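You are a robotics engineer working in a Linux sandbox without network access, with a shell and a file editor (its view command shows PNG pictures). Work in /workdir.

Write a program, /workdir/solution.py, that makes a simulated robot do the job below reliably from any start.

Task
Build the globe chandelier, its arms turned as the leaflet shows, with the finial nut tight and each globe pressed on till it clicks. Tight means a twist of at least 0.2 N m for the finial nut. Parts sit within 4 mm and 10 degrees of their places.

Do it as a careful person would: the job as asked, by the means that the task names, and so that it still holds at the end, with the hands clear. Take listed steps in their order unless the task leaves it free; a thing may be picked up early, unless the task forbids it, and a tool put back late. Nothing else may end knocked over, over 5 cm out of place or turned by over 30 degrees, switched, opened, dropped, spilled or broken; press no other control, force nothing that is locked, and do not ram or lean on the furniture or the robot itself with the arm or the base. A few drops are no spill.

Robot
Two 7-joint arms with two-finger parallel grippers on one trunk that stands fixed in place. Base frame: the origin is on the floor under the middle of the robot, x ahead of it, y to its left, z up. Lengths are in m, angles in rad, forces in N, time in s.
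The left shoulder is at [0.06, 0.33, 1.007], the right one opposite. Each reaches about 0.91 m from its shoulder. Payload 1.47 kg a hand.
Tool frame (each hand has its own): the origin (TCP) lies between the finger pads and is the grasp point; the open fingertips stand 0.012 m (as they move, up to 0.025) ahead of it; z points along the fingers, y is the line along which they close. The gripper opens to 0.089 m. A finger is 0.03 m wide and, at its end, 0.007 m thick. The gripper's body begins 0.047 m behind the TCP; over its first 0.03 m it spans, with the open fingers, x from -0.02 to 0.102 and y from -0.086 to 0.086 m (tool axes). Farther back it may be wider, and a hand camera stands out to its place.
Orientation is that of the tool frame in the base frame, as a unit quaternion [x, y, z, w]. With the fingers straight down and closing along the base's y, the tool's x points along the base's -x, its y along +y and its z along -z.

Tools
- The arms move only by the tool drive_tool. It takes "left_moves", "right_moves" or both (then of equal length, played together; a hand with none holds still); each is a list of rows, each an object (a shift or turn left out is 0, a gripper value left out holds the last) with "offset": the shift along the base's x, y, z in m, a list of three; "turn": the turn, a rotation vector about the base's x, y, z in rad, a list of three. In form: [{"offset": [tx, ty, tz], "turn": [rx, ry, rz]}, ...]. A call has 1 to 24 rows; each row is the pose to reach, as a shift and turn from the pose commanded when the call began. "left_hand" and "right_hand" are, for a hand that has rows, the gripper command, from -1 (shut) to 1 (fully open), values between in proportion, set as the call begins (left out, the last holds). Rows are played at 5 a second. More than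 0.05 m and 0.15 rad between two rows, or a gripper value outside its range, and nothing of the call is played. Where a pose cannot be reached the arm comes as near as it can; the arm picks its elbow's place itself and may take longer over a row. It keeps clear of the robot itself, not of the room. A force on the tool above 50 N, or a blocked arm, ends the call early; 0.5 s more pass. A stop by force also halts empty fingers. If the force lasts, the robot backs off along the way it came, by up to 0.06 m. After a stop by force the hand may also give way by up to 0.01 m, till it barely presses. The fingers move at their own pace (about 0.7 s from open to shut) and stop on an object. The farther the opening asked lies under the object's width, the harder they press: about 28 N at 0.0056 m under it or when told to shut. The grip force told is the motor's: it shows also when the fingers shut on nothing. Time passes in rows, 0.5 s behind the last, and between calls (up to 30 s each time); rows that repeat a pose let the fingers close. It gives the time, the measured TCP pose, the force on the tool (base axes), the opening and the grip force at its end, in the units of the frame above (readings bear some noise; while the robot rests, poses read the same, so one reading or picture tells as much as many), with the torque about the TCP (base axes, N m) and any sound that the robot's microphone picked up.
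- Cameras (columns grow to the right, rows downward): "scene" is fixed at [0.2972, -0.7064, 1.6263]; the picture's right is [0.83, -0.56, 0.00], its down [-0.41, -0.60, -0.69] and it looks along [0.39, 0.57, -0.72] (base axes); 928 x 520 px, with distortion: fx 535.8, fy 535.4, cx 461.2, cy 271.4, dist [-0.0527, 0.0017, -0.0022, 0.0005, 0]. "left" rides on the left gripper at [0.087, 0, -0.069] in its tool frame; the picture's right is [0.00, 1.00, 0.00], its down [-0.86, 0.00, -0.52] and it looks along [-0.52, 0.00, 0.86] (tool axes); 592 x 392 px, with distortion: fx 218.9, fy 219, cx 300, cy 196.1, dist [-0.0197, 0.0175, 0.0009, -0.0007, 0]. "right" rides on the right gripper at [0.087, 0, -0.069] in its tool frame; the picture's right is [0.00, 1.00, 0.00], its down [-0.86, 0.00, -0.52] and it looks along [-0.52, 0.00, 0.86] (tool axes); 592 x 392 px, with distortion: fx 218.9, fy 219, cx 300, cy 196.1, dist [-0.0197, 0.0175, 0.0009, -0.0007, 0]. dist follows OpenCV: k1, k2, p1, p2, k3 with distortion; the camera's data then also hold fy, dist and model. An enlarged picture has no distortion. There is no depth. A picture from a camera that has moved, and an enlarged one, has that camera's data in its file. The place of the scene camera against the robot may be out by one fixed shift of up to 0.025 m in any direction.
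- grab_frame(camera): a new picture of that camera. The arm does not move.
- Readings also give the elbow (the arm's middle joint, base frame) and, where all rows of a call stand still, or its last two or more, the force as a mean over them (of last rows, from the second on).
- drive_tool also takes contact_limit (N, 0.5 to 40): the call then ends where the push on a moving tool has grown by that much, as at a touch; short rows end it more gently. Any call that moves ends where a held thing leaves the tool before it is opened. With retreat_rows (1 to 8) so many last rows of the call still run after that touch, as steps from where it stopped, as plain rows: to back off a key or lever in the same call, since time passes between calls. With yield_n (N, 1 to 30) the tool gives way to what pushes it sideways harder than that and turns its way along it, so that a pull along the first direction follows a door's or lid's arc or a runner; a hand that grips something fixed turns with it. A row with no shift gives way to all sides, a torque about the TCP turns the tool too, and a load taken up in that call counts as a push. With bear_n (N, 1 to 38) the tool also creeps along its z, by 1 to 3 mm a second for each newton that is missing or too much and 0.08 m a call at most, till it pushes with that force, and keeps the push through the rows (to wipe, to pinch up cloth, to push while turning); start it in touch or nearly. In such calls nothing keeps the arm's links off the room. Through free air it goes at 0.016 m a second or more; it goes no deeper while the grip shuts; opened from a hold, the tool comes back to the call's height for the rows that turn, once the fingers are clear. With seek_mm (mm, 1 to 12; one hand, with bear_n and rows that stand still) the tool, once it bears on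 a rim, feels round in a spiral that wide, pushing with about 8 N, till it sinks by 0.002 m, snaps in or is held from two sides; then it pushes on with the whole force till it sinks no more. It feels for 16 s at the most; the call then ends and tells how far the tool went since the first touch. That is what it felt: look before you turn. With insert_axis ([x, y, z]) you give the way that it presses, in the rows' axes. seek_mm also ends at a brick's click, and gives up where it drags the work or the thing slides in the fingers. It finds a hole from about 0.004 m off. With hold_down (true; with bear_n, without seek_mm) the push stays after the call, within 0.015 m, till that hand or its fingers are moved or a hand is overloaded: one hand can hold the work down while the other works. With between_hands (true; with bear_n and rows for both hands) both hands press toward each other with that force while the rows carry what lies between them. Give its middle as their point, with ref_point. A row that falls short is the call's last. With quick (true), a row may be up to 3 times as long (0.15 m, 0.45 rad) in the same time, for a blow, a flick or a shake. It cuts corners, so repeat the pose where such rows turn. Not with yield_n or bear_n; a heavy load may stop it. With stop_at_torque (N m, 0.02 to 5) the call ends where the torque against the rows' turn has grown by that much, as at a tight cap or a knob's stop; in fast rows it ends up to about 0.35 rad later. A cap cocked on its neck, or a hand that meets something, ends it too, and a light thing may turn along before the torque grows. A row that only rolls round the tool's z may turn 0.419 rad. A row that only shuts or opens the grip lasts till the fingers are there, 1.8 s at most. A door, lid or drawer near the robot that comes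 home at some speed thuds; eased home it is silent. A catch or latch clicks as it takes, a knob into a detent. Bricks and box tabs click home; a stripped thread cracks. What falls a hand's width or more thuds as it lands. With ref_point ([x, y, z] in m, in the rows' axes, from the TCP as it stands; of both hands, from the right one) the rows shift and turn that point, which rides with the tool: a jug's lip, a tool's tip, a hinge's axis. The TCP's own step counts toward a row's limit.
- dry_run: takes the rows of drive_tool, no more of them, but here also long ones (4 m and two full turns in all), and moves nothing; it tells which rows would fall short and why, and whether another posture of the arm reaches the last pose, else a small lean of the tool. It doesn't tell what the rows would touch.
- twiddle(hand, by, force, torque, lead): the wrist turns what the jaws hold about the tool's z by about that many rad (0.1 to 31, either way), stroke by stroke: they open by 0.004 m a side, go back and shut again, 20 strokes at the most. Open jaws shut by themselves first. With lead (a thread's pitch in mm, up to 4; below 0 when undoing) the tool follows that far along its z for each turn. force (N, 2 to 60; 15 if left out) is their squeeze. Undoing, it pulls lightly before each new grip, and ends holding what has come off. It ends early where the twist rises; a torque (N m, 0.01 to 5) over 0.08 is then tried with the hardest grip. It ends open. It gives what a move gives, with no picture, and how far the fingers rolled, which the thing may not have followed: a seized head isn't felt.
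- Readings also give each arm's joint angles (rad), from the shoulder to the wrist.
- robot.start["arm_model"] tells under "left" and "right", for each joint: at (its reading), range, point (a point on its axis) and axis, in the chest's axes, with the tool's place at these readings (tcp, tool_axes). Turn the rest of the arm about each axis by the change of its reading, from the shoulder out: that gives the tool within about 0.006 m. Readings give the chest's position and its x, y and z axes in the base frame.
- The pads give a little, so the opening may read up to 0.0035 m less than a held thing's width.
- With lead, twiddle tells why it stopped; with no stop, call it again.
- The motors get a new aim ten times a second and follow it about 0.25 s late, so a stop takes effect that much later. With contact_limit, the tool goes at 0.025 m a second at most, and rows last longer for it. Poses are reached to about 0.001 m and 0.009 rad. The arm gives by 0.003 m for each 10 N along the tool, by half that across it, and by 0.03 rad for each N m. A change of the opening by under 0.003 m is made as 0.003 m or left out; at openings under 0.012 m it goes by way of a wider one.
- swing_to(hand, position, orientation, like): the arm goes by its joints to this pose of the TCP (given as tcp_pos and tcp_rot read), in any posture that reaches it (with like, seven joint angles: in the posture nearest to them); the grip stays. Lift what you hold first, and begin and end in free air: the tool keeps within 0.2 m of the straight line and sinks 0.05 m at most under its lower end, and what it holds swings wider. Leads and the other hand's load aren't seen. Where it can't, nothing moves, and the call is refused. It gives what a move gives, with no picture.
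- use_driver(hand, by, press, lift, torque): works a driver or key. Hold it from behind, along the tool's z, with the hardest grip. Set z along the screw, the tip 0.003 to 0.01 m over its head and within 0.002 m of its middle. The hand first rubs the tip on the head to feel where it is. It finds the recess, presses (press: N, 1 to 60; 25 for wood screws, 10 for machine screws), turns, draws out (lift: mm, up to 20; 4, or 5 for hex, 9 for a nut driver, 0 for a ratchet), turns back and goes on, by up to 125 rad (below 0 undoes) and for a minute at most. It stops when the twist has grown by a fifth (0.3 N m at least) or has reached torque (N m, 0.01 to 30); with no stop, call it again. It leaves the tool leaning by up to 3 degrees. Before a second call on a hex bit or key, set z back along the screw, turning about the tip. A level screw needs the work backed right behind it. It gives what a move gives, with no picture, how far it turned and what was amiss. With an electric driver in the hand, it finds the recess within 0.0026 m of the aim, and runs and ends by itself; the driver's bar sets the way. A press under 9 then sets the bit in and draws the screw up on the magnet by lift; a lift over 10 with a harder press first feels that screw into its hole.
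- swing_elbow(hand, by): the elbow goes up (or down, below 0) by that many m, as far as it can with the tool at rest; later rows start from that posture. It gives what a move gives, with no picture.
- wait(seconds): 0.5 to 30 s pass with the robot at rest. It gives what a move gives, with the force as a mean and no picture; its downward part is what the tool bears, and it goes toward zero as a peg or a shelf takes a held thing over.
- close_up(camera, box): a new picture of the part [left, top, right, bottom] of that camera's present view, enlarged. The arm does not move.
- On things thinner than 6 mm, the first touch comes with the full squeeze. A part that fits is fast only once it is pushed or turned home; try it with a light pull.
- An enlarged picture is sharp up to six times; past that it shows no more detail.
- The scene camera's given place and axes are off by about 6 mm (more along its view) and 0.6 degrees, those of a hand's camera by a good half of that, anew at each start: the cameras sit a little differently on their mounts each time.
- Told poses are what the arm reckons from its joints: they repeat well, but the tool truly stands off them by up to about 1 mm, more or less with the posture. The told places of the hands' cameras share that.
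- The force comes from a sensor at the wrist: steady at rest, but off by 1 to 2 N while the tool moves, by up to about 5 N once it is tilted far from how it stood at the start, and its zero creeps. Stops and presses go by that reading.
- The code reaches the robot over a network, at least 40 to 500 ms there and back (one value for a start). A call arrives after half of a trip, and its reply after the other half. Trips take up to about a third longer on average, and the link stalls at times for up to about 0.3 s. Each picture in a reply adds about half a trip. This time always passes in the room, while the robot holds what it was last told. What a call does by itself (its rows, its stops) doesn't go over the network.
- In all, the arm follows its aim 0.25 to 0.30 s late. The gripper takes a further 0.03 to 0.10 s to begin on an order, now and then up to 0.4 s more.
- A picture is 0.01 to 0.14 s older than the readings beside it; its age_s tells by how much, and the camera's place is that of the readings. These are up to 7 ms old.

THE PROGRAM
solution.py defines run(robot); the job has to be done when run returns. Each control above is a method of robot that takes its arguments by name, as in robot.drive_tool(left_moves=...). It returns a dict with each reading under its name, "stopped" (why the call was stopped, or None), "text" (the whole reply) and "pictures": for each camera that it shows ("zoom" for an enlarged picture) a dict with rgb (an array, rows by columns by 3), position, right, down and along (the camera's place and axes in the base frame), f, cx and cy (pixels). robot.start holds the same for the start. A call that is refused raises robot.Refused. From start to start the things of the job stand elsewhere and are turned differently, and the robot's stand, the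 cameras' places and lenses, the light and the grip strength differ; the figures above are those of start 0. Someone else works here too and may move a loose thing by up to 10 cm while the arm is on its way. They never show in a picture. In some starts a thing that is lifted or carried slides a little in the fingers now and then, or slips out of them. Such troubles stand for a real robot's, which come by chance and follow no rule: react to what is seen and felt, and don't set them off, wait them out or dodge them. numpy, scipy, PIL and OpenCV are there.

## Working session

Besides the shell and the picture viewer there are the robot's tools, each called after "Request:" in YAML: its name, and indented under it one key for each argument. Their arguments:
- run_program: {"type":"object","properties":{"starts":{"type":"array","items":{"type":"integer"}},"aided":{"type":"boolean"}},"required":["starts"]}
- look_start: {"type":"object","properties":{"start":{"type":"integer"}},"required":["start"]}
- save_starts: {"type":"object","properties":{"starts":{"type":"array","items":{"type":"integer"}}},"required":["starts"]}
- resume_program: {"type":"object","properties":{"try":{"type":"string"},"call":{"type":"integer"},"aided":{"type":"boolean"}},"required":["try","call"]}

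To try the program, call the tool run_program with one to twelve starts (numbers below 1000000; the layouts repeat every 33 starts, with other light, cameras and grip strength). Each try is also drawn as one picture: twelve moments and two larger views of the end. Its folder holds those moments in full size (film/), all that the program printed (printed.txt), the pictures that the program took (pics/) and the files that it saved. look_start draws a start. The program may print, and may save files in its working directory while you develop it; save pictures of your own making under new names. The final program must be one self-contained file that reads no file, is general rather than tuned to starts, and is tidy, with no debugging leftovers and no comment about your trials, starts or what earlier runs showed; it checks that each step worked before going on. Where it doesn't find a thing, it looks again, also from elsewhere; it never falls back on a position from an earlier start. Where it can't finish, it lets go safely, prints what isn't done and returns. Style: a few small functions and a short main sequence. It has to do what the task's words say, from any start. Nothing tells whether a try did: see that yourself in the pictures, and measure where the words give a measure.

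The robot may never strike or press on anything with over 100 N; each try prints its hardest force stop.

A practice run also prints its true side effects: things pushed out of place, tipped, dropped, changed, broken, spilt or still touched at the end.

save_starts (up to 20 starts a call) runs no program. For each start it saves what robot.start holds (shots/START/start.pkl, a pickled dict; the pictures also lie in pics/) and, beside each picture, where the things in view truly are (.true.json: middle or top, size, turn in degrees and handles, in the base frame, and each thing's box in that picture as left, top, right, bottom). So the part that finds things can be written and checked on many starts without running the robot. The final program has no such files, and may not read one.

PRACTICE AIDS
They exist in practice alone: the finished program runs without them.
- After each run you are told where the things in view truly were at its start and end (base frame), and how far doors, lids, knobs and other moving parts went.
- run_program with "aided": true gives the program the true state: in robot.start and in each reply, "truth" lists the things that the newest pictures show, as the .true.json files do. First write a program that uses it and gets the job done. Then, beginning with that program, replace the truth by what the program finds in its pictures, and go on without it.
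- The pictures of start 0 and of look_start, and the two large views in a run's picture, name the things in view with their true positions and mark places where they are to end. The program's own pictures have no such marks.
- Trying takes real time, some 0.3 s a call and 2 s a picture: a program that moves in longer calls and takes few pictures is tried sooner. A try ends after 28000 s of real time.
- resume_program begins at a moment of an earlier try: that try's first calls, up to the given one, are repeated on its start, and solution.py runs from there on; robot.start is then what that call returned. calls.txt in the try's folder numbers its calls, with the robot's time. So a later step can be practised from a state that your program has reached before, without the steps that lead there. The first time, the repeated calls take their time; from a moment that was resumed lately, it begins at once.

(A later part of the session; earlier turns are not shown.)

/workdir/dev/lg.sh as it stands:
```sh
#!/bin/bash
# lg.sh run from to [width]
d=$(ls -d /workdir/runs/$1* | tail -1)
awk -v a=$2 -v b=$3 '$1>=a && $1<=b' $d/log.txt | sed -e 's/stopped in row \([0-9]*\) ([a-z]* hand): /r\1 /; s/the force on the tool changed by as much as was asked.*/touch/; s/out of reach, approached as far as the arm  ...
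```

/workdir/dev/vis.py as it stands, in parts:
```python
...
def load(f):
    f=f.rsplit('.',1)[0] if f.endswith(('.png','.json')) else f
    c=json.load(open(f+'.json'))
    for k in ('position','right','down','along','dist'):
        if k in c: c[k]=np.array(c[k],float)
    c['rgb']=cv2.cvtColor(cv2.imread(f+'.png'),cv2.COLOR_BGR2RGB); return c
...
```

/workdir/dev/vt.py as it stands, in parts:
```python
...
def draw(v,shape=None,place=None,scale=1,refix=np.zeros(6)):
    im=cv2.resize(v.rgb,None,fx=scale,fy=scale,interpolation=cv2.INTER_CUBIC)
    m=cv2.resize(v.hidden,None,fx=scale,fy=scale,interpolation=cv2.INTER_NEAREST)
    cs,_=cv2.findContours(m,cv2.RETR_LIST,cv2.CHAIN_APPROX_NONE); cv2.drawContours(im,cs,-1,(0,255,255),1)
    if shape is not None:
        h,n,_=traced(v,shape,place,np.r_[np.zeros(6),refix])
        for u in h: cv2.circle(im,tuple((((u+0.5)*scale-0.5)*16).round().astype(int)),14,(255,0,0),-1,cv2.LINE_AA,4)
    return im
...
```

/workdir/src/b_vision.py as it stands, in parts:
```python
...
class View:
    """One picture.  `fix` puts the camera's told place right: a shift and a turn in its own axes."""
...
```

```bash
cd /workdir && dev/lg.sh 013_start2 55 154 200
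```

```text
57 70s r travel<calibrate [ 0.5377 -0.0697 1.015 ] y164 l0.1 F [0.0,-0.1,-0.1] T [0.01,0.0,0.0] g 0.0888 q 0.5 0.2 0.8 
60 74s r travel<calibrate [ 0.5371 -0.0694 1.0144] y74 l0.1 F [-0.1,-0.2,-0.2] T [0.04,-0.02,0.0] g 0.0888 q 0.6 0.2 2.3 
62 74s CAL [52] [-0.82 -1.12 -0. -0.02 -0.1 0.42 -0.95 -0.68 -1.08 0.05 0.11 0.13] q0.75
62 74s CAL [52] [ 0.05 -0.4 0. 0.17 -0.07 -0.51 -0.86 -3.28 3.18 -0.27 0.11 0.09] q0.89
63 75s r travel<park [ 0.5372 -0.0688 1.0298] y74 l0.1 F [-0.3,0.0,-0.4] T [0.01,-0.04,0.0] g 0.0888 q 0.6 0.2 2.3 
64 80s r travel<park [ 0.4822 -0.2756 1.03 ] y-115 l0.4 F [0.1,-0.3,0.1] T [0.04,0.01,0.01] g 0.0888 q 0.4 -0.2 -1.0 
65 82s r travel<park [ 0.46 -0.3601 1.0295] y-45 l0.1 F [0.1,0.1,-0.2] T [0.0,0.03,0.0] g 0.0888 q 0.5 -0.3 -2.3 
66 84s l travel<find [0.6097 0.3301 1.0307] y15 l9.9 F [-0.2,-0.5,0.4] T [0.07,-0.01,0.02] g 0.0888 q 0.9 0.2 -3.0 
67 84s SPOT long arm ['0.760 0.302 3','0.690 0.416 12','0.730 0.424 12','0.750 0.164 0','0.964 0.308 0']
69 84s FIT find long arm [68,69] (0.7484 0.3024 0.7413 y3.3 r0.0 p-0.0) q0.80 d [-11.6 1. 1.3] truth [0.749,0.302] z0.740 y3 t0
70 87s l grip<release [0.6099 0.33 1.0299] y15 l10.0 F [-0.2,-0.4,-0.3] T [0.05,-0.03,0.01] g 0.036 q 0.9 0.2 -3.0 
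71 89s l travel<take [0.6882 0.299 1.0156] y3 l0.2 F [0.1,-0.4,0.1] T [0.04,0.03,0.0] g 0.036 q 0.1 0.6 -3.1 
72 92s l travel<take [0.6893 0.2983 0.8497] y3 l0.2 F [-0.1,-0.2,-0.1] T [0.01,0.0,0.01] g 0.036 q 0.1 0.7 -3.1 
74 92s FIT take long arm [73,74] (0.7481 0.3024 0.7415 y3.3 r0.0 p-0.0) q0.81 d [-0.3 0. 0.2] truth [0.749,0.302] z0.740 y3 t0
75 94s l take<pick_up [0.6676 0.2981 0.8188] y3 l0.2 F [0.1,-0.1,-0.1] T [0.02,0.03,0.0] g 0.036 q 0.1 0.6 -3.1 
76 97s l take<pick_up [0.6681 0.2976 0.7684] y3 l0.2 F [0.1,-0.4,-0.2] T [0.04,0.03,0.0] g 0.036 q -0.0 0.7 -3.0 
77 98s l grip<take [0.6682 0.2977 0.7686] y3 l0.2 F [0.3,-0.4,0.0] T [0.02,-0.17,-0.06] g 0.012 q -0.0 0.7 -3.0 
78 100s l take<pick_up [0.6682 0.2978 0.8481] y3 l0.4 F [-0.1,-0.6,-1.9] T [0.07,0.2,-0.01] g 0.012 q -0.0 0.6 -3.0 
79 101s l travel<look_past_load [0.6683 0.2977 1.0146] y3 l0.4 F [-0.2,-0.4,-2.2] T [0.04,0.15,0.0] g 0.012 q -0.0 0.5 -3.0 
80 106s l travel<look_past_load [0.5842 0.0561 1.0144] y177 l0.2 F [0.1,0.8,-2.2] T [-0.14,-0.14,0.01] g 0.012 q 0.6 0.4 0.4 
81 110s l travel<look_past_load [ 0.5342 -0.0871 1.0148] y-80 l0.2 F [0.0,-0.1,-1.9] T [0.17,0.05,0.0] g 0.012 q 0.9 0.6 2.4 
82 111s l travel<look_past_load [ 0.5343 -0.0874 0.9747] y-80 l0.3 F [0.3,-0.1,-1.5] T [0.16,0.08,0.01] g 0.012 q 0.9 0.6 2.4 
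84 111s FIT check stem [83,84] (0.5730 -0.0500 0.7405 y100.8 r0.0 p-0.0) q0.89 d [0.2 0. 0.5] truth [0.573,-0.051] z0.740 y-79 t0
86 111s FIT check_hold long arm [85,86] (0.5487 -0.1652 0.9433 y-79.5 r0.4 p3.5) q0.57 d [-0.9 -0.3 -4.3] truth [0.549,-0.168] z0.923 y-80 t5
87 113s l lower<stack [0.5569 0.0293 0.9617] y-79 l3.7 F [-0.2,-0.4,-1.7] T [0.22,0.03,0.0] g 0.012 q 0.9 0.4 2.2 
88 118s l lower<stack [0.5576 0.0298 0.8756] y-79 l3.6 F [-2.2,1.1,-1.5] T [0.19,0.08,-0.17] g 0.012 q 0.9 0.5 2.1 
89 121s l lower<stack [0.5576 0.0297 0.831 ] y-79 l3.8 F [-1.1,0.3,-1.5] T [0.12,0.05,-0.07] g 0.012 q 0.9 0.5 2.1 STOP r13 touch
90 122s l lower<stack [0.5578 0.0297 0.8305] y-79 l3.9 F [-1.2,-0.2,-1.0] T [0.09,0.07,-0.1] g 0.012 q 0.9 0.5 2.1 STOP r2 touch
91 124s l stack [0.5589 0.0295 0.9614] y-79 l3.2 F [-0.1,-0.3,-0.2] T [0.04,-0.01,0.01] g 0.0 q 0.9 0.4 2.2 STOP r4 the held thing left the tool; the commanded pose is now the measured one 
91 124s PRINT trouble: the left hand was stopped: r4 the held thing left the tool; the commanded pose is now the measured one
92 126s l grip<release [0.5585 0.0292 0.9616] y-79 l3.2 F [0.0,-0.3,0.1] T [0.03,0.01,0.01] g 0.036 q 0.9 0.4 2.2 
93 127s l travel<find [0.5587 0.0301 1.0149] y-79 l3.2 F [0.0,-0.3,-0.1] T [0.03,0.02,0.01] g 0.036 q 0.9 0.4 2.2 
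94 132s l travel<find [0.5918 0.2184 1.0246] y113 l6.1 F [-0.2,-0.3,0.2] T [0.03,-0.02,0.01] g 0.036 q 0.4 0.1 -1.0 
95 135s l travel<find [0.6104 0.3299 1.0304] y15 l10.1 F [0.0,-0.7,0.3] T [0.09,0.0,0.03] g 0.036 q 0.2 0.1 -2.9 
96 135s SPOT long arm ['0.680 0.414 12','0.732 0.422 9','0.818 0.168 3','0.768 0.164 0','0.806 0.436 9']
98 135s FIT find long arm [97,98] (0.6964 0.4175 0.7405 y10.9 r0.0 p-0.0) q0.61 d [16.8 0.1 0.5] truth [0.549,0.047] z0.800 y-90 t0
99 138s l grip<release [0.6104 0.3297 1.0303] y15 l10.1 F [0.0,-0.5,0.1] T [0.06,0.01,0.01] g 0.036 q 0.2 0.1 -2.9 
100 140s l travel<take [0.6373 0.4055 1.0148] y11 l0.2 F [0.0,-0.4,0.2] T [0.07,0.0,0.0] g 0.036 q -0.2 0.4 -3.1 
101 142s l travel<take [0.6372 0.4063 0.8485] y11 l0.2 F [0.0,-0.3,0.0] T [0.04,0.0,0.0] g 0.036 q -0.2 0.5 -3.0 
103 142s FIT take long arm [102,103] (0.6958 0.4169 0.7411 y10.9 r0.0 p-0.0) q0.56 d [-0.7 -0.5 0.6] truth [0.549,0.047] z0.800 y-90 t0
104 144s l take<pick_up [0.6175 0.4026 0.8193] y11 l0.3 F [-0.2,-0.2,0.5] T [0.02,-0.02,0.0] g 0.036 q -0.2 0.5 -3.0 
105 146s l take<pick_up [0.6176 0.402 0.7689] y10 l0.1 F [-0.4,-0.2,0.1] T [0.01,-0.06,0.02] g 0.036 q -0.3 0.6 -3.0 
106 147s l grip<take [0.617 0.4025 0.7685] y10 l0.1 F [-0.2,-0.1,1.8] T [-0.01,0.35,0.0] g 0.012 q -0.3 0.6 -3.0 
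107 149s l take<pick_up [0.6163 0.4021 0.8359] y10 l0.1 F [0.0,-0.1,-0.2] T [0.02,0.01,0.0] g 0.0 q -0.3 0.5 -3.0 STOP r6 the held thing left the tool; the commanded pose is now the measured one 
108 150s l grip<release [0.6163 0.4021 0.836 ] y10 l0.1 F [0.0,-0.1,-0.1] T [0.01,0.01,0.01] g 0.036 q -0.3 0.5 -3.0 
109 151s l take<pick_up [0.6174 0.402 0.8485] y11 l0.2 F [-0.2,-0.4,0.1] T [0.04,-0.03,0.01] g 0.036 q -0.3 0.4 -3.0 
109 151s PRINT trouble: the long arm is not in the fingers
110 152s l travel<find [0.617 0.4015 1.0144] y11 l0.1 F [0.5,-0.1,-0.3] T [0.0,0.08,0.01] g 0.036 q -0.3 0.3 -3.0 
111 154s l travel<find [0.6098 0.3303 1.0305] y15 l10.1 F [0.2,-0.3,-0.3] T [0.04,0.03,0.01] g 0.036 q -0.2 0.1 -2.8 
112 154s SPOT long arm ['0.680 0.414 12','0.728 0.422 9','0.818 0.166 3','0.768 0.164 0','0.800 0.436 9']
114 154s FIT find long arm [113,114] (0.6923 0.4176 0.7404 y11.2 r0.0 p-0.0) q0.60 d [12.8 0.9 0.4] truth [0.549,0.047] z0.800 y-90 t0
115 156s l grip<release [0.61 0.3301 1.0304] y15 l10.1 F [0.1,-0.2,-0.4] T [0.03,0.02,0.01] g 0.036 q -0.2 0.1 -2.8 
116 158s l travel<take [0.6333 0.4062 1.0146] y11 l0.3 F [0.3,0.1,0.0] T [-0.03,0.04,0.0] g 0.036 q -0.3 0.4 -3.0 
117 159s l travel<take [0.6337 0.4063 0.8474] y11 l0.2 F [-0.1,0.2,0.0] T [-0.03,-0.01,0.01] g 0.036 q -0.3 0.5 -3.0 
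119 159s FIT take long arm [118,119] (0.6839 0.4236 0.7404 y12.9 r0.0 p-0.0) q0.10 FAIL d [-7.1 7.6 -0.1] truth [0.549,0.047] z0.800 y-90 t0
119 159s PRINT trouble: the long arm has been moved
120 161s l travel<find [0.6337 0.4062 1.0149] y11 l0.2 F [0.1,0.2,-0.2] T [-0.04,0.01,0.01] g 0.036 q -0.3 0.4 -3.0 
121 163s l travel<find [0.6098 0.3304 1.0294] y15 l10.0 F [0.0,-0.5,-0.5] T [0.08,0.0,0.0] g 0.036 q -0.2 0.1 -2.8 
122 163s SPOT long arm ['0.818 0.166 3','0.768 0.164 0','0.672 0.466 12','0.770 0.482 9','0.726 0.476 9']
124 163s FIT find long arm [123,124] (0.8179 0.1677 0.7402 y2.4 r0.0 p0.0) q0.55 d [0. 1.7 0.2] truth [0.549,0.047] z0.800 y-90 t0
125 166s l grip<release [0.6099 0.3299 1.0298] y15 l10.0 F [-0.2,-0.2,0.3] T [0.03,-0.02,0.0] g 0.036 q -0.2 0.1 -2.8 
126 168s l travel<take [0.7002 0.1796 1.0158] y3 l0.1 F [-0.1,-0.2,0.1] T [0.03,-0.02,0.0] g 0.036 q 0.1 0.8 -2.8 
127 171s l travel<take [0.7586 0.1643 0.8478] y2 l0.1 F [-0.2,-0.5,0.5] T [0.06,-0.03,0.01] g 0.036 q 0.2 1.2 -2.8 
129 171s FIT take long arm [128,129] (0.8171 0.1683 0.7403 y2.3 r0.0 p0.0) q0.40 FAIL d [-0.9 0.6 0.1] truth [0.549,0.047] z0.800 y-90 t0
129 171s PRINT trouble: the long arm has been moved
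130 173s l travel<find [0.7002 0.1782 1.0142] y2 l0.0 F [-0.1,-0.3,0.4] T [0.03,0.0,0.01] g 0.036 q 0.1 0.8 -2.8 
131 175s l travel<find [0.6099 0.3294 1.0299] y15 l9.9 F [-0.2,-0.1,-0.2] T [0.02,-0.03,0.01] g 0.036 q -0.3 0.1 -2.8 
132 175s SPOT long arm ['0.818 0.168 3','0.768 0.166 0','0.672 0.468 9','0.718 0.476 12']
134 175s FIT find long arm [133,134] (0.8179 0.1676 0.7399 y2.4 r0.0 p0.0) q0.53 d [-0.2 -0.4 -0.1] truth [0.549,0.047] z0.800 y-90 t0
135 178s l grip<release [0.6104 0.3297 1.0297] y15 l9.9 F [-0.5,0.1,0.4] T [-0.01,-0.07,0.01] g 0.036 q -0.3 0.1 -2.8 
136 180s l travel<take [0.6996 0.1789 1.0148] y3 l0.3 F [-0.1,-0.3,0.2] T [0.04,-0.03,0.01] g 0.036 q 0.1 0.8 -2.8 
137 182s l travel<take [0.7577 0.1646 0.8471] y2 l0.3 F [-0.2,-0.1,0.0] T [0.01,-0.03,0.0] g 0.036 q 0.2 1.2 -2.8 
139 182s FIT take long arm [138,139] (0.8170 0.1680 0.7403 y2.3 r0.0 p0.0) q0.43 FAIL d [-0.8 0.5 0.3] truth [0.549,0.047] z0.800 y-90 t0
139 182s PRINT trouble: the long arm has been moved
140 184s l travel<find [0.6996 0.1785 1.0146] y2 l0.3 F [-0.1,0.2,-0.1] T [-0.04,0.0,-0.01] g 0.036 q 0.1 0.8 -2.8 
141 186s l travel<find [0.6094 0.3303 1.0302] y15 l10.0 F [-0.4,0.5,-0.1] T [-0.07,-0.05,-0.02] g 0.036 q -0.3 0.1 -2.8 
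142 186s SPOT long arm ['0.818 0.168 3','0.768 0.166 3','0.672 0.468 12','0.722 0.478 12']
144 186s FIT find long arm [143,144] (0.8181 0.1678 0.7402 y2.4 r0.0 p-0.0) q0.56 d [ 0.1 -0.2 0.2] truth [0.549,0.047] z0.800 y-90 t0
145 189s l grip<release [0.6099 0.3305 1.0307] y15 l10.1 F [-0.2,-0.2,0.1] T [0.03,-0.03,0.0] g 0.036 q -0.3 0.1 -2.8 
146 191s l travel<take [0.7003 0.1783 1.0145] y3 l0.2 F [-0.3,-0.3,0.0] T [0.03,-0.04,0.01] g 0.036 q 0.0 0.8 -2.8 
147 193s l travel<take [0.758 0.1652 0.8467] y3 l0.2 F [0.1,0.3,0.0] T [-0.06,0.01,0.0] g 0.036 q 0.1 1.2 -2.8 
149 193s FIT take long arm [148,149] (0.8174 0.1681 0.7404 y2.2 r0.0 p0.0) q0.45 d [-0.6 0.4 0.3] truth [0.549,0.047] z0.800 y-90 t0
150 195s l take<pick_up [0.7376 0.1648 0.8184] y2 l0.1 F [-1.0,0.0,1.0] T [-0.02,-0.12,0.02] g 0.036 q 0.0 1.0 -2.7 
151 197s l take<pick_up [0.7375 0.1647 0.7681] y2 l0.0 F [-0.4,-0.2,0.5] T [0.03,-0.05,0.0] g 0.036 q 0.0 1.1 -2.7 
152 198s l grip<take [0.7375 0.1647 0.7683] y2 l0.1 F [-1.4,0.2,1.4] T [-0.02,-0.03,-0.02] g 0.0331 q 0.0 1.1 -2.7 
153 200s l grip<release [0.7375 0.1647 0.7683] y2 l0.1 F [-0.6,0.0,0.6] T [0.01,-0.09,0.01] g 0.036 q 0.0 1.1 -2.7 
154 201s l take<pick_up [0.7374 0.1654 0.8467] y2 l0.0 F [-0.3,-0.2,-0.2] T [0.03,-0.03,0.02] g 0.036 q 0.0 1.0 -2.7 
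154 201s PRINT trouble: the long arm is not in the fingers
154 201s PRINT Not done: the long arm is not in the fingers
```

```bash
cd /workdir && for r in 0:r 1:l 3:r 3:l; do s=${r%:*}; h=${r#*:}; echo "== $r"; grep "s   $h " runs/013_start$s/log.txt | sed -E 's/^([0-9]+) [0-9]+s +[lr] ([a-z_<]+) \[ *([-0-9.]+) +([-0-9.]+) +([-0-9.]+) *\].* q ([-0-9.]+) ([-0-9.]+) ([-0-9.]+).*/\1 \2 \3 \4 \5 \6 \7/' | awk '{ if (($6-p1)^2>0.05 || ($7-p2)^2>0.1) printf "%s:%s(%.2f,%.2f,%.2f) %s,%s | ", $1, substr($2,1,12), $3,$4,$5,$6,$7; p1=$6; p2=$7 }'; echo; done; grep -v "^[0-9]* [0-9]*s   " runs/013_start0/log.txt | awk '$1>170 && $1<240' | cut -c1-190
```

```text
== 0:r
1:travel<park(0.46,-0.36,1.03) 1.1,-0.6 | 2:swing(0.46,-0.36,1.03) -0.0,-0.3 | 48:travel<calib(0.54,-0.07,1.01) 0.3,0.2 | 61:travel<park(0.48,-0.28,1.03) 0.4,-0.2 | 94:travel<find(0.61,-0.33,1.03) 0.6,0.1 | 106:travel<look_(0.58,-0.08,1.02) 0.8,0.4 | 117:travel<park(0.46,-0.36,1.03) 0.7,-0.4 | 147:travel<find(0.61,-0.33,1.03) 0.8,0.2 | 151:travel<take(0.71,-0.42,1.01) 0.2,0.9 | 159:travel<look_(0.58,-0.08,1.02) 1.1,0.5 | 171:travel<park(0.46,-0.36,1.03) 1.1,-0.5 | 248:travel<find(0.61,-0.33,1.03) 2.0,-0.4 | 252:travel<take(0.68,-0.43,1.02) 2.3,-0.3 | 265:travel<find(0.67,-0.45,1.01) 1.9,-0.3 | 266:travel<find(0.62,-0.34,1.03) 1.9,-0.7 | 271:travel<take(0.70,-0.47,1.01) 2.5,-0.9 | 296:travel<park(0.48,-0.31,1.03) 1.9,-1.2 | 298:travel<find(0.61,-0.33,1.03) 2.1,-1.3 | 302:travel<take(0.63,-0.25,1.02) 2.4,-1.1 | 311:travel<look_(0.57,0.02,1.01) 3.1,-1.0 | 317:travel<set_d(0.66,-0.25,1.02) 2.5,-0.9 | 323:travel<find(0.62,-0.32,1.03) 2.1,-1.1 | 328:travel<take(0.64,-0.25,1.02) 2.4,-0.9 | 337:travel<look_(0.57,0.03,1.01) 3.1,-1.0 | 343:travel<set_d(0.66,-0.25,1.01) 2.5,-0.9 | 
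== 1:l
4:travel<park(0.44,0.15,1.03) 0.7,-0.2 | 5:travel<park(0.46,0.36,1.03) 0.4,-0.3 | 6:swing(0.46,0.36,1.03) -0.0,-0.3 | 7:travel<find(0.61,0.10,1.03) 0.3,0.3 | 15:travel<bring(0.61,0.03,0.92) 0.8,0.4 | 24:bring_stem(0.57,-0.05,0.85) 1.8,1.0 | 27:bring_stem(0.51,-0.06,0.90) 2.1,0.9 | 32:travel<calib(0.54,-0.03,1.01) 1.2,0.6 | 45:travel<park(0.48,0.26,1.03) 2.1,0.4 | 63:travel<find(0.61,0.33,1.03) 2.3,-0.2 | 68:travel<take(0.65,0.31,1.01) 2.5,-0.6 | 79:travel<find(0.61,0.33,1.03) 2.1,-0.2 | 84:travel<take(0.62,0.38,1.02) 2.4,-0.3 | 94:travel<look_(0.54,-0.05,1.01) 3.1,-1.0 | 98:travel<set_d(0.61,0.43,1.01) 2.1,-0.5 | 99:travel<set_d(0.61,0.43,0.80) 2.4,-0.6 | 104:travel<find(0.61,0.38,1.02) 2.0,-0.4 | 105:travel<find(0.61,0.33,1.03) 2.0,-0.8 | 110:travel<take(0.64,0.31,1.02) 2.3,-0.9 | 119:travel<look_(0.57,0.07,1.02) 2.9,-0.5 | 120:travel<look_(0.54,-0.04,1.02) 3.1,-1.0 | 126:travel<set_d(0.60,0.20,1.02) 2.5,-1.3 | 
== 3:r
1:travel<park(0.39,-0.49,1.06) 0.7,-0.6 | 2:travel<park(0.46,-0.36,1.03) 1.4,-0.9 | 3:swing(0.46,-0.36,1.03) -0.0,-0.3 | 49:travel<calib(0.54,-0.07,1.02) 0.3,0.3 | 62:travel<park(0.48,-0.28,1.03) 0.5,-0.2 | 95:travel<find(0.61,-0.33,1.03) 0.6,0.1 | 107:travel<look_(0.58,-0.08,1.01) 0.9,0.4 | 118:travel<park(0.46,-0.36,1.03) 0.8,-0.4 | 148:travel<find(0.61,-0.33,1.03) 0.8,0.2 | 152:travel<take(0.71,-0.43,1.02) 0.1,0.9 | 160:travel<look_(0.58,-0.08,1.02) 1.2,0.5 | 172:travel<park(0.46,-0.36,1.03) 1.2,-0.6 | 204:travel<find(0.61,-0.33,1.03) 2.0,-0.4 | 221:travel<find(0.67,-0.44,1.02) 1.9,-0.3 | 222:travel<find(0.62,-0.34,1.03) 1.9,-0.7 | 227:travel<take(0.70,-0.46,1.02) 2.5,-1.0 | 254:travel<park(0.46,-0.36,1.03) 1.7,-1.2 | 255:travel<find(0.61,-0.33,1.03) 2.1,-1.1 | 259:travel<take(0.70,-0.25,1.02) 2.7,-1.0 | 268:travel<look_(0.59,0.01,1.02) 3.1,-1.0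 | 274:travel<set_d(0.71,-0.25,1.02) 2.8,-1.0 | 280:travel<find(0.63,-0.32,1.03) 2.1,-1.1 | 285:travel<take(0.70,-0.26,1.02) 2.7,-1.0 | 294:travel<look_(0.58,0.01,1.02) 3.1,-1.0 | 300:travel<set_d(0.71,-0.25,1.02) 2.8,-1.0 | 
== 3:l
4:travel<park(0.44,0.13,1.03) 0.8,-0.2 | 5:travel<park(0.46,0.36,1.03) 0.5,-0.3 | 6:swing(0.46,0.36,1.03) -0.0,-0.3 | 7:travel<find(0.61,0.10,1.03) 0.3,0.3 | 14:travel<bring(0.59,-0.03,1.02) 0.6,0.2 | 33:travel<calib(0.54,-0.03,1.02) 0.4,0.5 | 46:travel<park(0.48,0.26,1.03) 0.7,-0.2 | 64:travel<find(0.61,0.33,1.03) 0.8,0.2 | 69:travel<take(0.69,0.29,1.02) 0.1,0.6 | 78:travel<look_(0.59,0.05,1.02) 0.6,0.4 | 79:travel<look_(0.54,-0.09,1.01) 0.9,0.6 | 93:travel<park(0.49,0.27,1.03) 0.6,-0.2 | 119:travel<find(0.61,0.33,1.03) 0.7,0.1 | 133:travel<look_(0.62,-0.02,1.02) 0.6,0.7 | 147:travel<park(0.46,0.36,1.03) 0.3,-0.3 | 173:travel<find(0.61,0.33,1.03) 0.3,0.1 | 178:travel<take(0.66,0.24,1.02) 0.6,0.4 | 179:travel<take(0.70,0.17,1.02) 0.6,0.9 | 203:travel<park(0.46,0.36,1.03) 0.4,-0.3 | 
173 306s SPOT short arm ['0.678 0.242 6', '0.746 0.252 6']
175 306s FIT find short arm [174, 175] (0.6715 0.2424 0.7411 y8.4 r0.0 p-0.0) q0.83  d [-6.4  1.   1.1] truth [0.673, 0.242] z0.740 y8 t0
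180 317s FIT take short arm [179, 180] (0.6714 0.2423 0.7414 y8.5 r0.0 p-0.0) q0.87  d [-0.1 -0.1  0.2] truth [0.673, 0.242] z0.740 y8 t0
189 333s FIT check stem [188, 189] (0.5736 -0.0499 0.7403 y101.1 r0.0 p-0.0) q0.73  d [-0.2  3.1  0.3] truth [0.574, -0.05] z0.740 y-80 t0
191 333s FIT check_hold short arm [190, 191] (0.6008 0.0303 0.9420 y40.3 r-0.1 p1.3) q0.13 FAIL d [-1.8 -0.1 -5.7] truth [0.53, -0.03] z0.945 y40 t0
191 333s PRINT trouble: the short arm does not sit right in the fingers
196 340s FIT check stem [195, 196] (0.5739 -0.0497 0.7403 y101.2 r0.0 p-0.0) q0.73  d [ 0.2 -0.3  0.3] truth [0.574, -0.05] z0.740 y-80 t0
198 340s FIT check_hold short arm [197, 198] (0.5962 0.0303 0.9409 y41.1 r-0.1 p3.6) q0.15 FAIL d [-2.1 -0.1 -5.8] truth [0.526, -0.031] z0.945 y41 t0
198 340s PRINT trouble: the short arm does not sit right in the fingers
203 346s FIT check stem [202, 203] (0.5738 -0.0497 0.7403 y101.3 r0.0 p-0.0) q0.73  d [0.  0.1 0.3] truth [0.574, -0.05] z0.740 y-80 t0
205 346s FIT check_hold short arm [204, 205] (0.5955 0.0293 0.9438 y41.2 r-0.0 p5.2) q0.08 FAIL d [-3.3 -0.  -3.3] truth [0.527, -0.031] z0.946 y41 t0
205 346s PRINT trouble: the short arm does not sit right in the fingers
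214 365s SPOT short arm ['0.656 0.238 3']
216 365s FIT find short arm [215, 216] (0.6600 0.2398 0.7393 y8.8 r0.0 p0.0) q0.34 FAIL d [ 4.1  1.6 -0.7] truth [0.579, 0.227] z0.740 y8 t0
218 371s SPOT short arm []
220 377s SPOT short arm ['0.588 0.230 9', '0.652 0.238 9']
222 377s FIT find short arm [221, 222] (0.5776 0.2281 0.7413 y7.8 r-0.0 p-0.0) q0.89  d [-10.6  -0.2   1.3] truth [0.579, 0.227] z0.740 y8 t0
227 386s FIT take short arm [226, 227] (0.5774 0.2283 0.7412 y7.8 r-0.0 p-0.0) q0.90  d [-0.1  0.2 -0.1] truth [0.579, 0.227] z0.740 y8 t0
236 401s FIT check stem [235, 236] (0.5738 -0.0499 0.7395 y101.4 r0.0 p-0.0) q0.78  d [-0.2  0.  -0.5] truth [0.574, -0.05] z0.740 y-80 t0
238 401s FIT check_hold short arm [237, 238] (0.5986 0.0320 0.9469 y41.3 r-0.1 p-0.1) q0.86  d [-0.5 -0.2  0.2] truth [0.6, 0.032] z0.946 y41 t0
```

```bash
cd /workdir && grep -v "^[0-9]* [0-9]*s   " runs/013_start3/log.txt | cut -c1-170 | awk '$1<270'; for s in 0 3; do grep -h "tighten" runs/013_start$s/log.txt | sed 's/  */ /g' | cut -c1-260; done
```

```text
8 19s SPOT stem ['0.670 -0.022 0']
10 19s FIT find stem [9, 10] (0.6698 -0.0208 0.7408 y-0.0 r-0.0 p0.0) q0.54  d [-0.2  1.2  0.8] truth [0.673, -0.019] z0.740 y-83 t0
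12 19s FIT bring_stem stem [11, 12] (0.6695 -0.0218 0.7407 y-23.5 r-0.0 p0.0) q0.90  d [-0.3 -0.9 -0.1] truth [0.673, -0.019] z0.740 y-83 t0
17 27s FIT bring_stem stem [16, 17] (0.6685 -0.0217 0.7391 y-24.8 r-0.0 p0.0) q0.80  d [-0.9 -0.4 -1.6] truth [0.673, -0.019] z0.740 y-83 t0
30 45s FIT bring_stem stem [29, 30] (0.5748 -0.0522 0.7382 y98.5 r0.0 p-0.0) q0.87  d [-3.  -4.4 -1.8] truth [0.578, -0.05] z0.740 y-80 t0
44 62s CAL [34] [ 1.1  -3.38 -0.   -0.14  0.02 -0.24  1.18  5.02 -4.74  0.12  0.14  0.07] q0.79
44 62s CAL [34] [ 2.47 -3.2   0.    0.02 -0.15  1.03  1.73  1.54  0.92 -0.3   0.07  0.03] q0.92
60 87s CAL [50] [ 0.37 -1.46 -0.   -0.1  -0.04  0.33  0.46  1.8  -5.41  0.12  0.01 -0.01] q0.86
60 87s CAL [50] [ 0.35 -0.85  0.   -0.02 -0.04  0.3   1.12  0.02  0.29 -0.12 -0.08 -0.07] q0.91
65 99s SPOT long arm ['0.764 0.292 0', '0.810 0.292 0', '0.702 0.394 18', '0.798 0.110 -33', '0.746 0.144 -33', '0.694 0.178 -33']
67 99s FIT find long arm [66, 67] (0.7533 0.2917 0.7418 y0.8 r0.0 p-0.0) q0.69  d [-10.7  -0.3   1.8] truth [0.754, 0.291] z0.740 y1 t0
72 108s FIT take long arm [71, 72] (0.7530 0.2912 0.7417 y0.8 r0.0 p-0.0) q0.81  d [-0.4 -0.5 -0. ] truth [0.754, 0.291] z0.740 y1 t0
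82 129s FIT check stem [81, 82] (0.5777 -0.0492 0.7403 y100.3 r0.0 p-0.0) q0.97  d [-0.2  0.8  0.3] truth [0.578, -0.05] z0.740 y-80 t0
84 129s FIT check_hold long arm [83, 84] (0.5526 -0.1659 0.9472 y-80.3 r0.2 p-0.9) q0.85  d [ 1.  -0.6 -1. ] truth [0.553, -0.166] z0.946 y-80 t0
91 144s FIT stack long arm [90, 91] (0.5777 -0.0492 0.8015 y-79.7 r-0.0 p-0.0) q0.69  d [0.  0.1 1.2] truth [0.578, -0.05] z0.800 y-80 t0
96 155s SPOT sleeve ['0.590 -0.410 0', '0.718 -0.426 0']
97 155s FIT find sleeve [97] (0.5920 -0.4132 0.7402 y-0.0 r-0.0 p-0.0) q0.97  d [ 2.  -3.2  0.2] truth [0.592, -0.413] z0.740 y-116 t0
101 162s FIT take sleeve [101] (0.5917 -0.4128 0.7408 y-90.0 r0.0 p-0.0) q1.00  d [-0.4 -0.4  0.6] truth [0.592, -0.413] z0.740 y-116 t0
110 175s FIT check stem [109, 110] (0.5782 -0.0488 0.7400 y99.9 r-0.0 p-0.0) q0.91  d [ 0.2 -0.6  0. ] truth [0.578, -0.05] z0.740 y-80 t0
111 175s FIT check_hold sleeve [111] (0.5834 -0.0780 0.9469 y-79.6 r0.3 p-0.2) q0.99  d [-0.2  0.2 -0.9] truth [0.583, -0.079] z0.946 y-105 t0
116 185s FIT stack sleeve [116] (0.5787 -0.0489 0.8201 y-80.1 r0.0 p0.0) q0.78  d [0.1 0.5 0.1] truth [0.578, -0.049] z0.820 y-105 t0
120 191s SPOT medium arm ['0.672 0.384 18', '0.726 0.156 -33', '0.764 0.132 -33', '0.818 0.096 -33', '0.772 0.414 15']
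122 191s FIT find medium arm [121, 122] (0.6656 0.3823 0.7413 y18.0 r0.0 p-0.0) q0.73  d [-6.6  0.4  1.3] truth [0.666, 0.382] z0.740 y18 t0
127 198s FIT take medium arm [126, 127] (0.6651 0.3819 0.7419 y18.0 r0.0 p-0.0) q0.81  d [-0.6 -0.3  0.6] truth [0.666, 0.382] z0.740 y18 t0
136 212s FIT check stem [135, 136] (0.5769 -0.0495 0.7399 y100.2 r-0.0 p-0.0) q0.79  d [-0.4  1.4 -0.1] truth [0.578, -0.05] z0.740 y-80 t0
138 212s FIT check_hold medium arm [137, 138] (0.6771 -0.0376 0.9472 y-20.0 r-0.1 p-0.6) q0.80  d [-0.2 -0.1 -0.3] truth [0.678, -0.038] z0.945 y-20 t0
145 225s FIT stack medium arm [144, 145] (0.5768 -0.0494 0.8518 y-19.9 r0.0 p-0.0) q0.76  d [-0.1  0.1  2. ] truth [0.578, -0.05] z0.850 y-20 t0
149 233s SPOT sleeve ['0.718 -0.426 0']
150 233s FIT find sleeve [150] (0.7206 -0.4264 0.7406 y-0.0 r-0.0 p-0.0) q0.96  d [ 2.6 -0.4  0.6] truth [0.72, -0.427] z0.740 y-92 t0
154 239s FIT take sleeve [154] (0.7200 -0.4264 0.7409 y-45.0 r0.0 p-0.0) q0.98  d [-0.4 -0.4  0.3] truth [0.72, -0.427] z0.740 y-92 t0
163 252s FIT check stem [162, 163] (0.5779 -0.0489 0.7398 y100.1 r-0.0 p0.0) q0.80  d [ 0.4 -1.2 -0.2] truth [0.578, -0.05] z0.740 y-80 t0
164 252s FIT check_hold sleeve [164] (0.5823 -0.0784 0.9469 y-79.7 r0.7 p-0.1) q0.99  d [-0.7 -0.3  0.3] truth [0.582, -0.079] z0.946 y-126 t0
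170 264s FIT stack sleeve [170] (0.5787 -0.0491 0.8710 y-79.9 r0.0 p-0.0) q0.79  d [0.3 0.7 1.1] truth [0.578, -0.05] z0.870 y-126 t0
174 271s SPOT short arm ['0.746 0.144 -33', '0.798 0.110 -33', '0.680 0.186 -33']
176 271s FIT find short arm [175, 176] (0.7382 0.1494 0.7414 y-32.4 r0.0 p-0.0) q0.90  d [-9.5  0.2  1.4] truth [0.739, 0.149] z0.740 y-32 t0
182 287s FIT take short arm [181, 182] (0.7379 0.1493 0.7418 y-32.5 r0.0 p-0.0) q0.88  d [-0.2 -0.2  0.5] truth [0.739, 0.149] z0.740 y-32 t0
192 307s FIT check stem [191, 192] (0.5769 -0.0498 0.7399 y100.5 r-0.0 p0.0) q0.70  d [-0.7  1.2 -0.1] truth [0.578, -0.05] z0.740 y-80 t0
194 307s FIT check_hold short arm [193, 194] (0.6038 0.0312 0.9469 y40.2 r-0.3 p-0.3) q0.88  d [-0.8 -0.3 -0.8] truth [0.605, 0.032] z0.945 y40 t0
201 319s FIT stack short arm [200, 201] (0.5771 -0.0498 0.9017 y40.3 r-0.0 p-0.0) q0.93  d [ 0.2 -0.2  1.9] truth [0.578, -0.05] z0.900 y40 t0
205 328s SPOT finial nut ['0.764 -0.450 0']
206 328s FIT find finial nut [206] (0.7673 -0.4520 0.7404 y-0.0 r-0.0 p0.0) q1.00  d [ 3.3 -2.   0.4] truth [0.766, -0.453] z0.740 y-105 t0
211 339s FIT take finial nut [211] (0.7655 -0.4519 0.7411 y170.2 r0.0 p0.0) q0.98  d [1.8 0.2 0.7] truth [0.766, -0.453] z0.740 y-105 t0
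224 363s SPOT finial nut ['0.718 -0.442 0']
225 363s FIT find finial nut [225] (0.7201 -0.4436 0.7404 y-0.0 r-0.0 p0.0) q0.99  d [ 2.1 -1.6  0.4] truth [0.719, -0.444] z0.740 y-105 t0
229 370s FIT take finial nut [229] (0.7194 -0.4432 0.7410 y-90.0 r0.0 p0.0) q0.99  d [-0.4 -0.7  0.6] truth [0.719, -0.444] z0.740 y-105 t0
238 383s FIT check stem [237, 238] (0.5779 -0.0484 0.7393 y100.5 r0.0 p0.0) q0.75  d [ 1.2 -1.3 -0.7] truth [0.578, -0.05] z0.740 y-80 t0
239 383s FIT check_hold finial nut [239] (0.5830 -0.0792 0.9471 y-79.4 r0.4 p0.2) q0.94  d [-0.4 -0.2 -0. ] truth [0.583, -0.08] z0.946 y-94 t0
252 623s FIT stack finial nut [252] (0.5776 -0.0489 0.9214 y-79.5 r-0.0 p-0.0) q0.91  d [ 0.4 -0.5  2.2] truth [0.577, -0.05] z0.920 y-121 t0
256 629s SPOT globe ['0.750 -0.338 0', '0.750 -0.246 0', '0.662 -0.336 0', '0.570 -0.338 0', '0.662 -0.246 0', '0.574 -0.248 0']
257 629s FIT find globe [257] (0.7457 -0.2469 0.7437 y0.0 r0.0 p-0.0) q0.64  d [-4.3 -0.9  3.7] truth [0.739, -0.25] z0.750 y-90 t0
262 639s FIT take globe [262] (0.7409 -0.2506 0.7534 y150.0 r-0.0 p0.0) q1.00  d [2.3 5.6 9.7] truth [0.739, -0.25] z0.750 y-90 t0
269 653s REFUSED swing_to it found no way there; nothing moved
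269 653s PRINT trouble: the right hand can't get there: it found no way there; nothing moved
287 555s r tighten<stack [ 0.5752 -0.0512 0.9556] y71 l0.8 F [-0.4, 1.0, 0.1] T [-0.13, -0.04, 0.02] g 0.041 q 2.9 -0.7 2.7 {'fingers rolled': 19.373, 'strokes': 7}
288 556s r tighten<stack [ 0.5741 -0.049 0.9556] y71 l0.1 F [0.0, 0.9, 0.1] T [-0.13, 0.01, 0.01] g 0.041 q 2.9 -0.6 2.7 
289 617s r tighten<stack [ 0.5754 -0.0505 0.9541] y70 l0.6 F [0.1, 1.1, 0.1] T [-0.17, 0.04, 0.01] g 0.041 q 2.9 -0.7 2.8 {'fingers rolled': 15.708, 'strokes': 6}
290 618s r tighten<stack [ 0.5751 -0.0487 0.954 ] y70 l0.3 F [0.3, 0.7, 0.2] T [-0.11, 0.05, 0.01] g 0.041 q 2.9 -0.7 2.8 
291 651s r tighten<stack [ 0.5751 -0.051 0.9543] y110 l0.5 F [0.0, 0.7, 0.0] T [-0.1, 0.01, 0.01] g 0.0402 q 2.8 -0.7 2.1 STOP the twist at the wrist rose to the torque asked for {'fingers rolled': 2.793, 'strokes': 4}
243 451s r tighten<stack [ 0.5779 -0.0501 0.9541] y70 l0.5 F [0.0, 0.0, -0.1] T [-0.03, 0.0, -0.01] g 0.0408 q 2.9 -0.7 2.8 {'fingers rolled': 19.373, 'strokes': 7}
244 452s r tighten<stack [ 0.5775 -0.0492 0.9539] y70 l0.1 F [-0.1, 0.1, 0.1] T [-0.03, -0.02, -0.01] g 0.0408 q 2.9 -0.7 2.8 
245 511s r tighten<stack [ 0.5783 -0.0494 0.9511] y70 l0.7 F [-0.1, 0.1, 0.2] T [-0.04, -0.01, -0.01] g 0.0408 q 2.9 -0.7 2.8 {'fingers rolled': 15.708, 'strokes': 6}
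246 512s r tighten<stack [ 0.5776 -0.0488 0.9512] y70 l0.3 F [-0.2, -0.1, 0.3] T [0.0, -0.03, -0.02] g 0.0408 q 2.9 -0.7 2.8 
247 577s r tighten<stack [ 0.5778 -0.0495 0.9508] y-134 l0.3 F [0.2, -0.2, 0.1] T [0.02, 0.03, -0.02] g 0.0408 q 2.8 -0.9 0.2 {'fingers rolled': 6.213, 'strokes': 8}
248 578s r tighten<stack [ 0.5769 -0.0482 0.9508] y-134 l0.3 F [0.0, -0.2, 0.4] T [0.01, 0.0, -0.02] g 0.0408 q 2.8 -0.9 0.2 
249 620s r tighten<stack [ 0.5768 -0.0491 0.9508] y-51 l0.2 F [0.2, -0.1, 0.1] T [-0.01, 0.04, -0.02] g 0.0401 q 2.7 -1.0 -1.2 STOP the twist at the wrist rose to the torque asked for {'fingers rolled': 5.236, 'strokes': 5}
```

```bash
cd /workdir && ls runs/013_start1/pics | head -8; cat dev/vt.py; cat dev/mont.py; du -sh runs/*|tail -5; df -h . | tail -1
```

```text
000_left.json
000_left.png
000_right.json
000_right.png
000_scene.json
000_scene.png
011_left.json
011_left.png
import sys; sys.path.insert(0,'/workdir/dev')
from vis import load, save, hcat, vcat
import glob, json, time, pickle
for _f in sorted(glob.glob('/workdir/src/[ab]*.py')): exec(compile(open(_f).read(),_f,'exec'))
np.set_printoptions(precision=4, suppress=True, linewidth=200)
MOUNT_=np.array([[0,1,0],[-.857,0,-.5153],[-.5153,0,.857]])
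def toolpose(p):
    A=np.array([p['right'],p['down'],p['along']]); T=np.eye(4); T[:3,:3]=A.T@MOUNT_; T[:3,3]=p['position']-T[:3,:3]@np.array([0.087,0,-0.069]); return T
def mk(f,gap=0.089,fix=np.zeros(6),blind=()):
    p=load(f); T=toolpose(p); return View(p,fix,[moved(q,T) for q in finger_shape(gap)]+list(blind))
def draw(v,shape=None,place=None,scale=1,refix=np.zeros(6)):
    im=cv2.resize(v.rgb,None,fx=scale,fy=scale,interpolation=cv2.INTER_CUBIC)
    m=cv2.resize(v.hidden,None,fx=scale,fy=scale,interpolation=cv2.INTER_NEAREST)
    cs,_=cv2.findContours(m,cv2.RETR_LIST,cv2.CHAIN_APPROX_NONE); cv2.drawContours(im,cs,-1,(0,255,255),1)
    if shape is not None:
        h,n,_=traced(v,shape,place,np.r_[np.zeros(6),refix])
        for u in h: cv2.circle(im,tuple((((u+0.5)*scale-0.5)*16).round().astype(int)),14,(255,0,0),-1,cv2.LINE_AA,4)
    return im
def txt(p): return '(%.4f %.4f %.4f y%.1f)'%(*p[:3,3],bearing(p[:3,0])/DEG)
import sys,cv2,numpy as np
# usage: mont.py out cols width files...
out,cols,w=sys.argv[1],int(sys.argv[2]),int(sys.argv[3]); fs=sys.argv[4:]
h=w*2//3; ims=[]
for f in fs:
    im=cv2.imread(f); s=min(w/im.shape[1],h/im.shape[0]); im=cv2.resize(im,None,fx=s,fy=s,interpolation=cv2.INTER_AREA if s<1 else cv2.INTER_CUBIC)
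    c=np.zeros((h,w,3),np.uint8); c[:im.shape[0],:im.shape[1]]=im[:h,:w]; cv2.putText(c,f.split('/')[-1][:-4],(4,16),0,0.5,(0,0,255),1); ims.append(c)
while len(ims)%cols: ims.append(np.zeros((h,w,3),np.uint8))
cv2.imwrite(out,np.vstack([np.hstack(ims[i:i+cols]) for i in range(0,len(ims),cols)]))
5.3M	runs/012_start0
37M	runs/013_start0
19M	runs/013_start1
25M	runs/013_start2
31M	runs/013_start3
/dev/vda        252G  1.8G   80G   3% /
```

```bash
cd /workdir && ls runs/013_start1/pics | grep png | tr '\n' ' '; echo; cat runs/013_start1/calls.txt | sed -n 1,14p | cut -c1-150; sed -n 1,25p dev/vis.py
```

```text
000_left.png 000_right.png 000_scene.png 011_left.png 012_zoom.png 013_zoom.png 014_zoom.png 015_zoom.png 020_zoom.png 021_zoom.png 034_zoom.png 035_zoom.png 040_zoom.png 041_zoom.png 044_zoom.png 045_zoom.png 047_zoom.png 048_zoom.png 051_zoom.png 052_zoom.png 060_zoom.png 061_zoom.png 063_zoom.png 064_zoom.png 067_zoom.png 068_zoom.png 070_zoom.png 071_zoom.png 078_left.png 080_zoom.png 081_zoom.png 086_zoom.png 087_zoom.png 098_left.png 099_zoom.png 100_zoom.png 107_zoom.png 108_zoom.png 130_left.png 131_zoom.png 132_zoom.png 136_zoom.png 137_zoom.png 
1 5.1 s drive_tool
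2 9.3 s drive_tool
3 10.8 s swing_to
4 11.7 s drive_tool
5 13.5 s drive_tool
6 14.9 s swing_to
7 18.1 s drive_tool
8 18.2 s grab_frame
9 18.5 s close_up
10 18.6 s close_up
11 19.1 s close_up
12 19.3 s close_up
13 21.8 s drive_tool
14 24.7 s drive_tool
import numpy as np, cv2, json
def load(f):
    f=f.rsplit('.',1)[0] if f.endswith(('.png','.json')) else f
    c=json.load(open(f+'.json'))
    for k in ('position','right','down','along','dist'):
        if k in c: c[k]=np.array(c[k],float)
    c['rgb']=cv2.cvtColor(cv2.imread(f+'.png'),cv2.COLOR_BGR2RGB); return c
def proj(c,P):
    P=np.asarray(P,float)-c['position']; z=P@c['along']; x=P@c['right']/z; y=P@c['down']/z
    if 'dist' in c:
        k1,k2,p1,p2,k3=c['dist']; r2=x*x+y*y; k=1+k1*r2+k2*r2*r2
        x,y=x*k+2*p1*x*y+p2*(r2+2*x*x),y*k+p1*(r2+2*y*y)+2*p2*x*y
    return np.stack([x*c['f']+c['cx'],y*c.get('fy',c['f'])+c['cy']],-1)
def rect(c,o,eu,ev,hu,hv,res,grid=0.005):
    nu,nv=int(hu/res),int(hv/res)
    u,v=np.meshgrid(np.arange(-nu,nu+1)*res,np.arange(-nv,nv+1)*res)
    p=proj(c,np.array(o)+u[...,None]*np.array(eu)+v[...,None]*np.array(ev)).astype('f')
    im=cv2.remap(c['rgb'],p[...,0],p[...,1],cv2.INTER_CUBIC)
    if grid:
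        s=grid/res
        ov=im.copy()
        for k in range(-100,100):
            col=(255,0,0) if k==0 else (0,0,255) if k%2==0 else (0,160,255)
            cv2.line(ov,(int(round(nu+k*s)),0),(int(round(nu+k*s)),2*nv),col,1); cv2.line(ov,(0,int(round(nv+k*s))),(2*nu,int(round(nv+k*s))),col,1)
        im=cv2.addWeighted(im,0.65,ov,0.35,0)
```

```bash
cd /workdir && cat > dev/rf.py <<'EOF'
# records of a run: recs(run) yields dicts with views rebuilt from the saved pictures
from vt import *
import os
def picmap(d):
    calls=[int(l.split()[0]) for l in open(d+'/calls.txt') if l.split()[-1] in ('grab_frame','close_up')]
    files=sorted(f for f in glob.glob(d+'/pics/*.png') if not os.path.basename(f).startswith('000'))
    files.sort(key=lambda f:int(os.path.basename(f).split('_')[0]))
    return dict(zip(calls,files))
def recs(run,want=lambda r:True):
    d='/workdir/runs/'+run; pm=picmap(d); f=open(d+'/fits.pkl','rb')
    while True:
        try: r=pickle.load(f)
        except (EOFError,pickle.UnpicklingError): return
        o=dict(kind=r[0],name=r[2],ids=[p['id'] for p,_,_ in r[1]],rest=r[3:],run=run)
        if not want(o) or any(i not in pm for i in o['ids']): continue
        vs=[]
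        for p,fix,h in r[1]:
            p=dict(p); p['rgb']=cv2.imread(pm[p['id']])[...,::-1].copy(); v=View(p,fix); v.hidden=cv2.imdecode(h,0); vs.append(v)
        o['views']=vs; yield o
def sheet(ims,out,cols=2,w=700):
    h=w*2//3; cs=[]
    for im in ims:
        s=min(w/im.shape[1],h/im.shape[0]); im=cv2.resize(im,None,fx=s,fy=s,interpolation=cv2.INTER_AREA); c=np.zeros((h,w,3),np.uint8); c[:im.shape[0],:im.shape[1]]=im[:h,:w]; cs.append(c)
    while len(cs)%cols: cs.append(np.zeros((h,w,3),np.uint8))
    cv2.imwrite(out,np.vstack([np.hstack(cs[i:i+cols]) for i in range(0,len(cs),cols)])[...,::-1])
if __name__=='__main__':
    # rf.py run id id ... -> /tmp/o.png
    ids=set(map(int,sys.argv[2:])); ims=[]
    for r in recs(sys.argv[1],lambda r:ids&set(r['ids'])):
        for v in r['views']:
            if r['kind']=='fit': im=draw(v,[np.array(p,float) for p in r['rest'][0]],r['rest'][-1][0])
            else: im=draw(v)
            cv2.putText(im,'%d %s'%(v.picture['id'],r['name']),(4,20),0,.6,(255,255,0),1); ims.append(im)
    sheet(ims,'/tmp/o.png',*((2,700) if len(ims)<=4 else (3,520) if len(ims)<=9 else (4,400)))
EOF
cd dev && python rf.py 013_start1 80 82 88 64
```

```text
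(no output)
```

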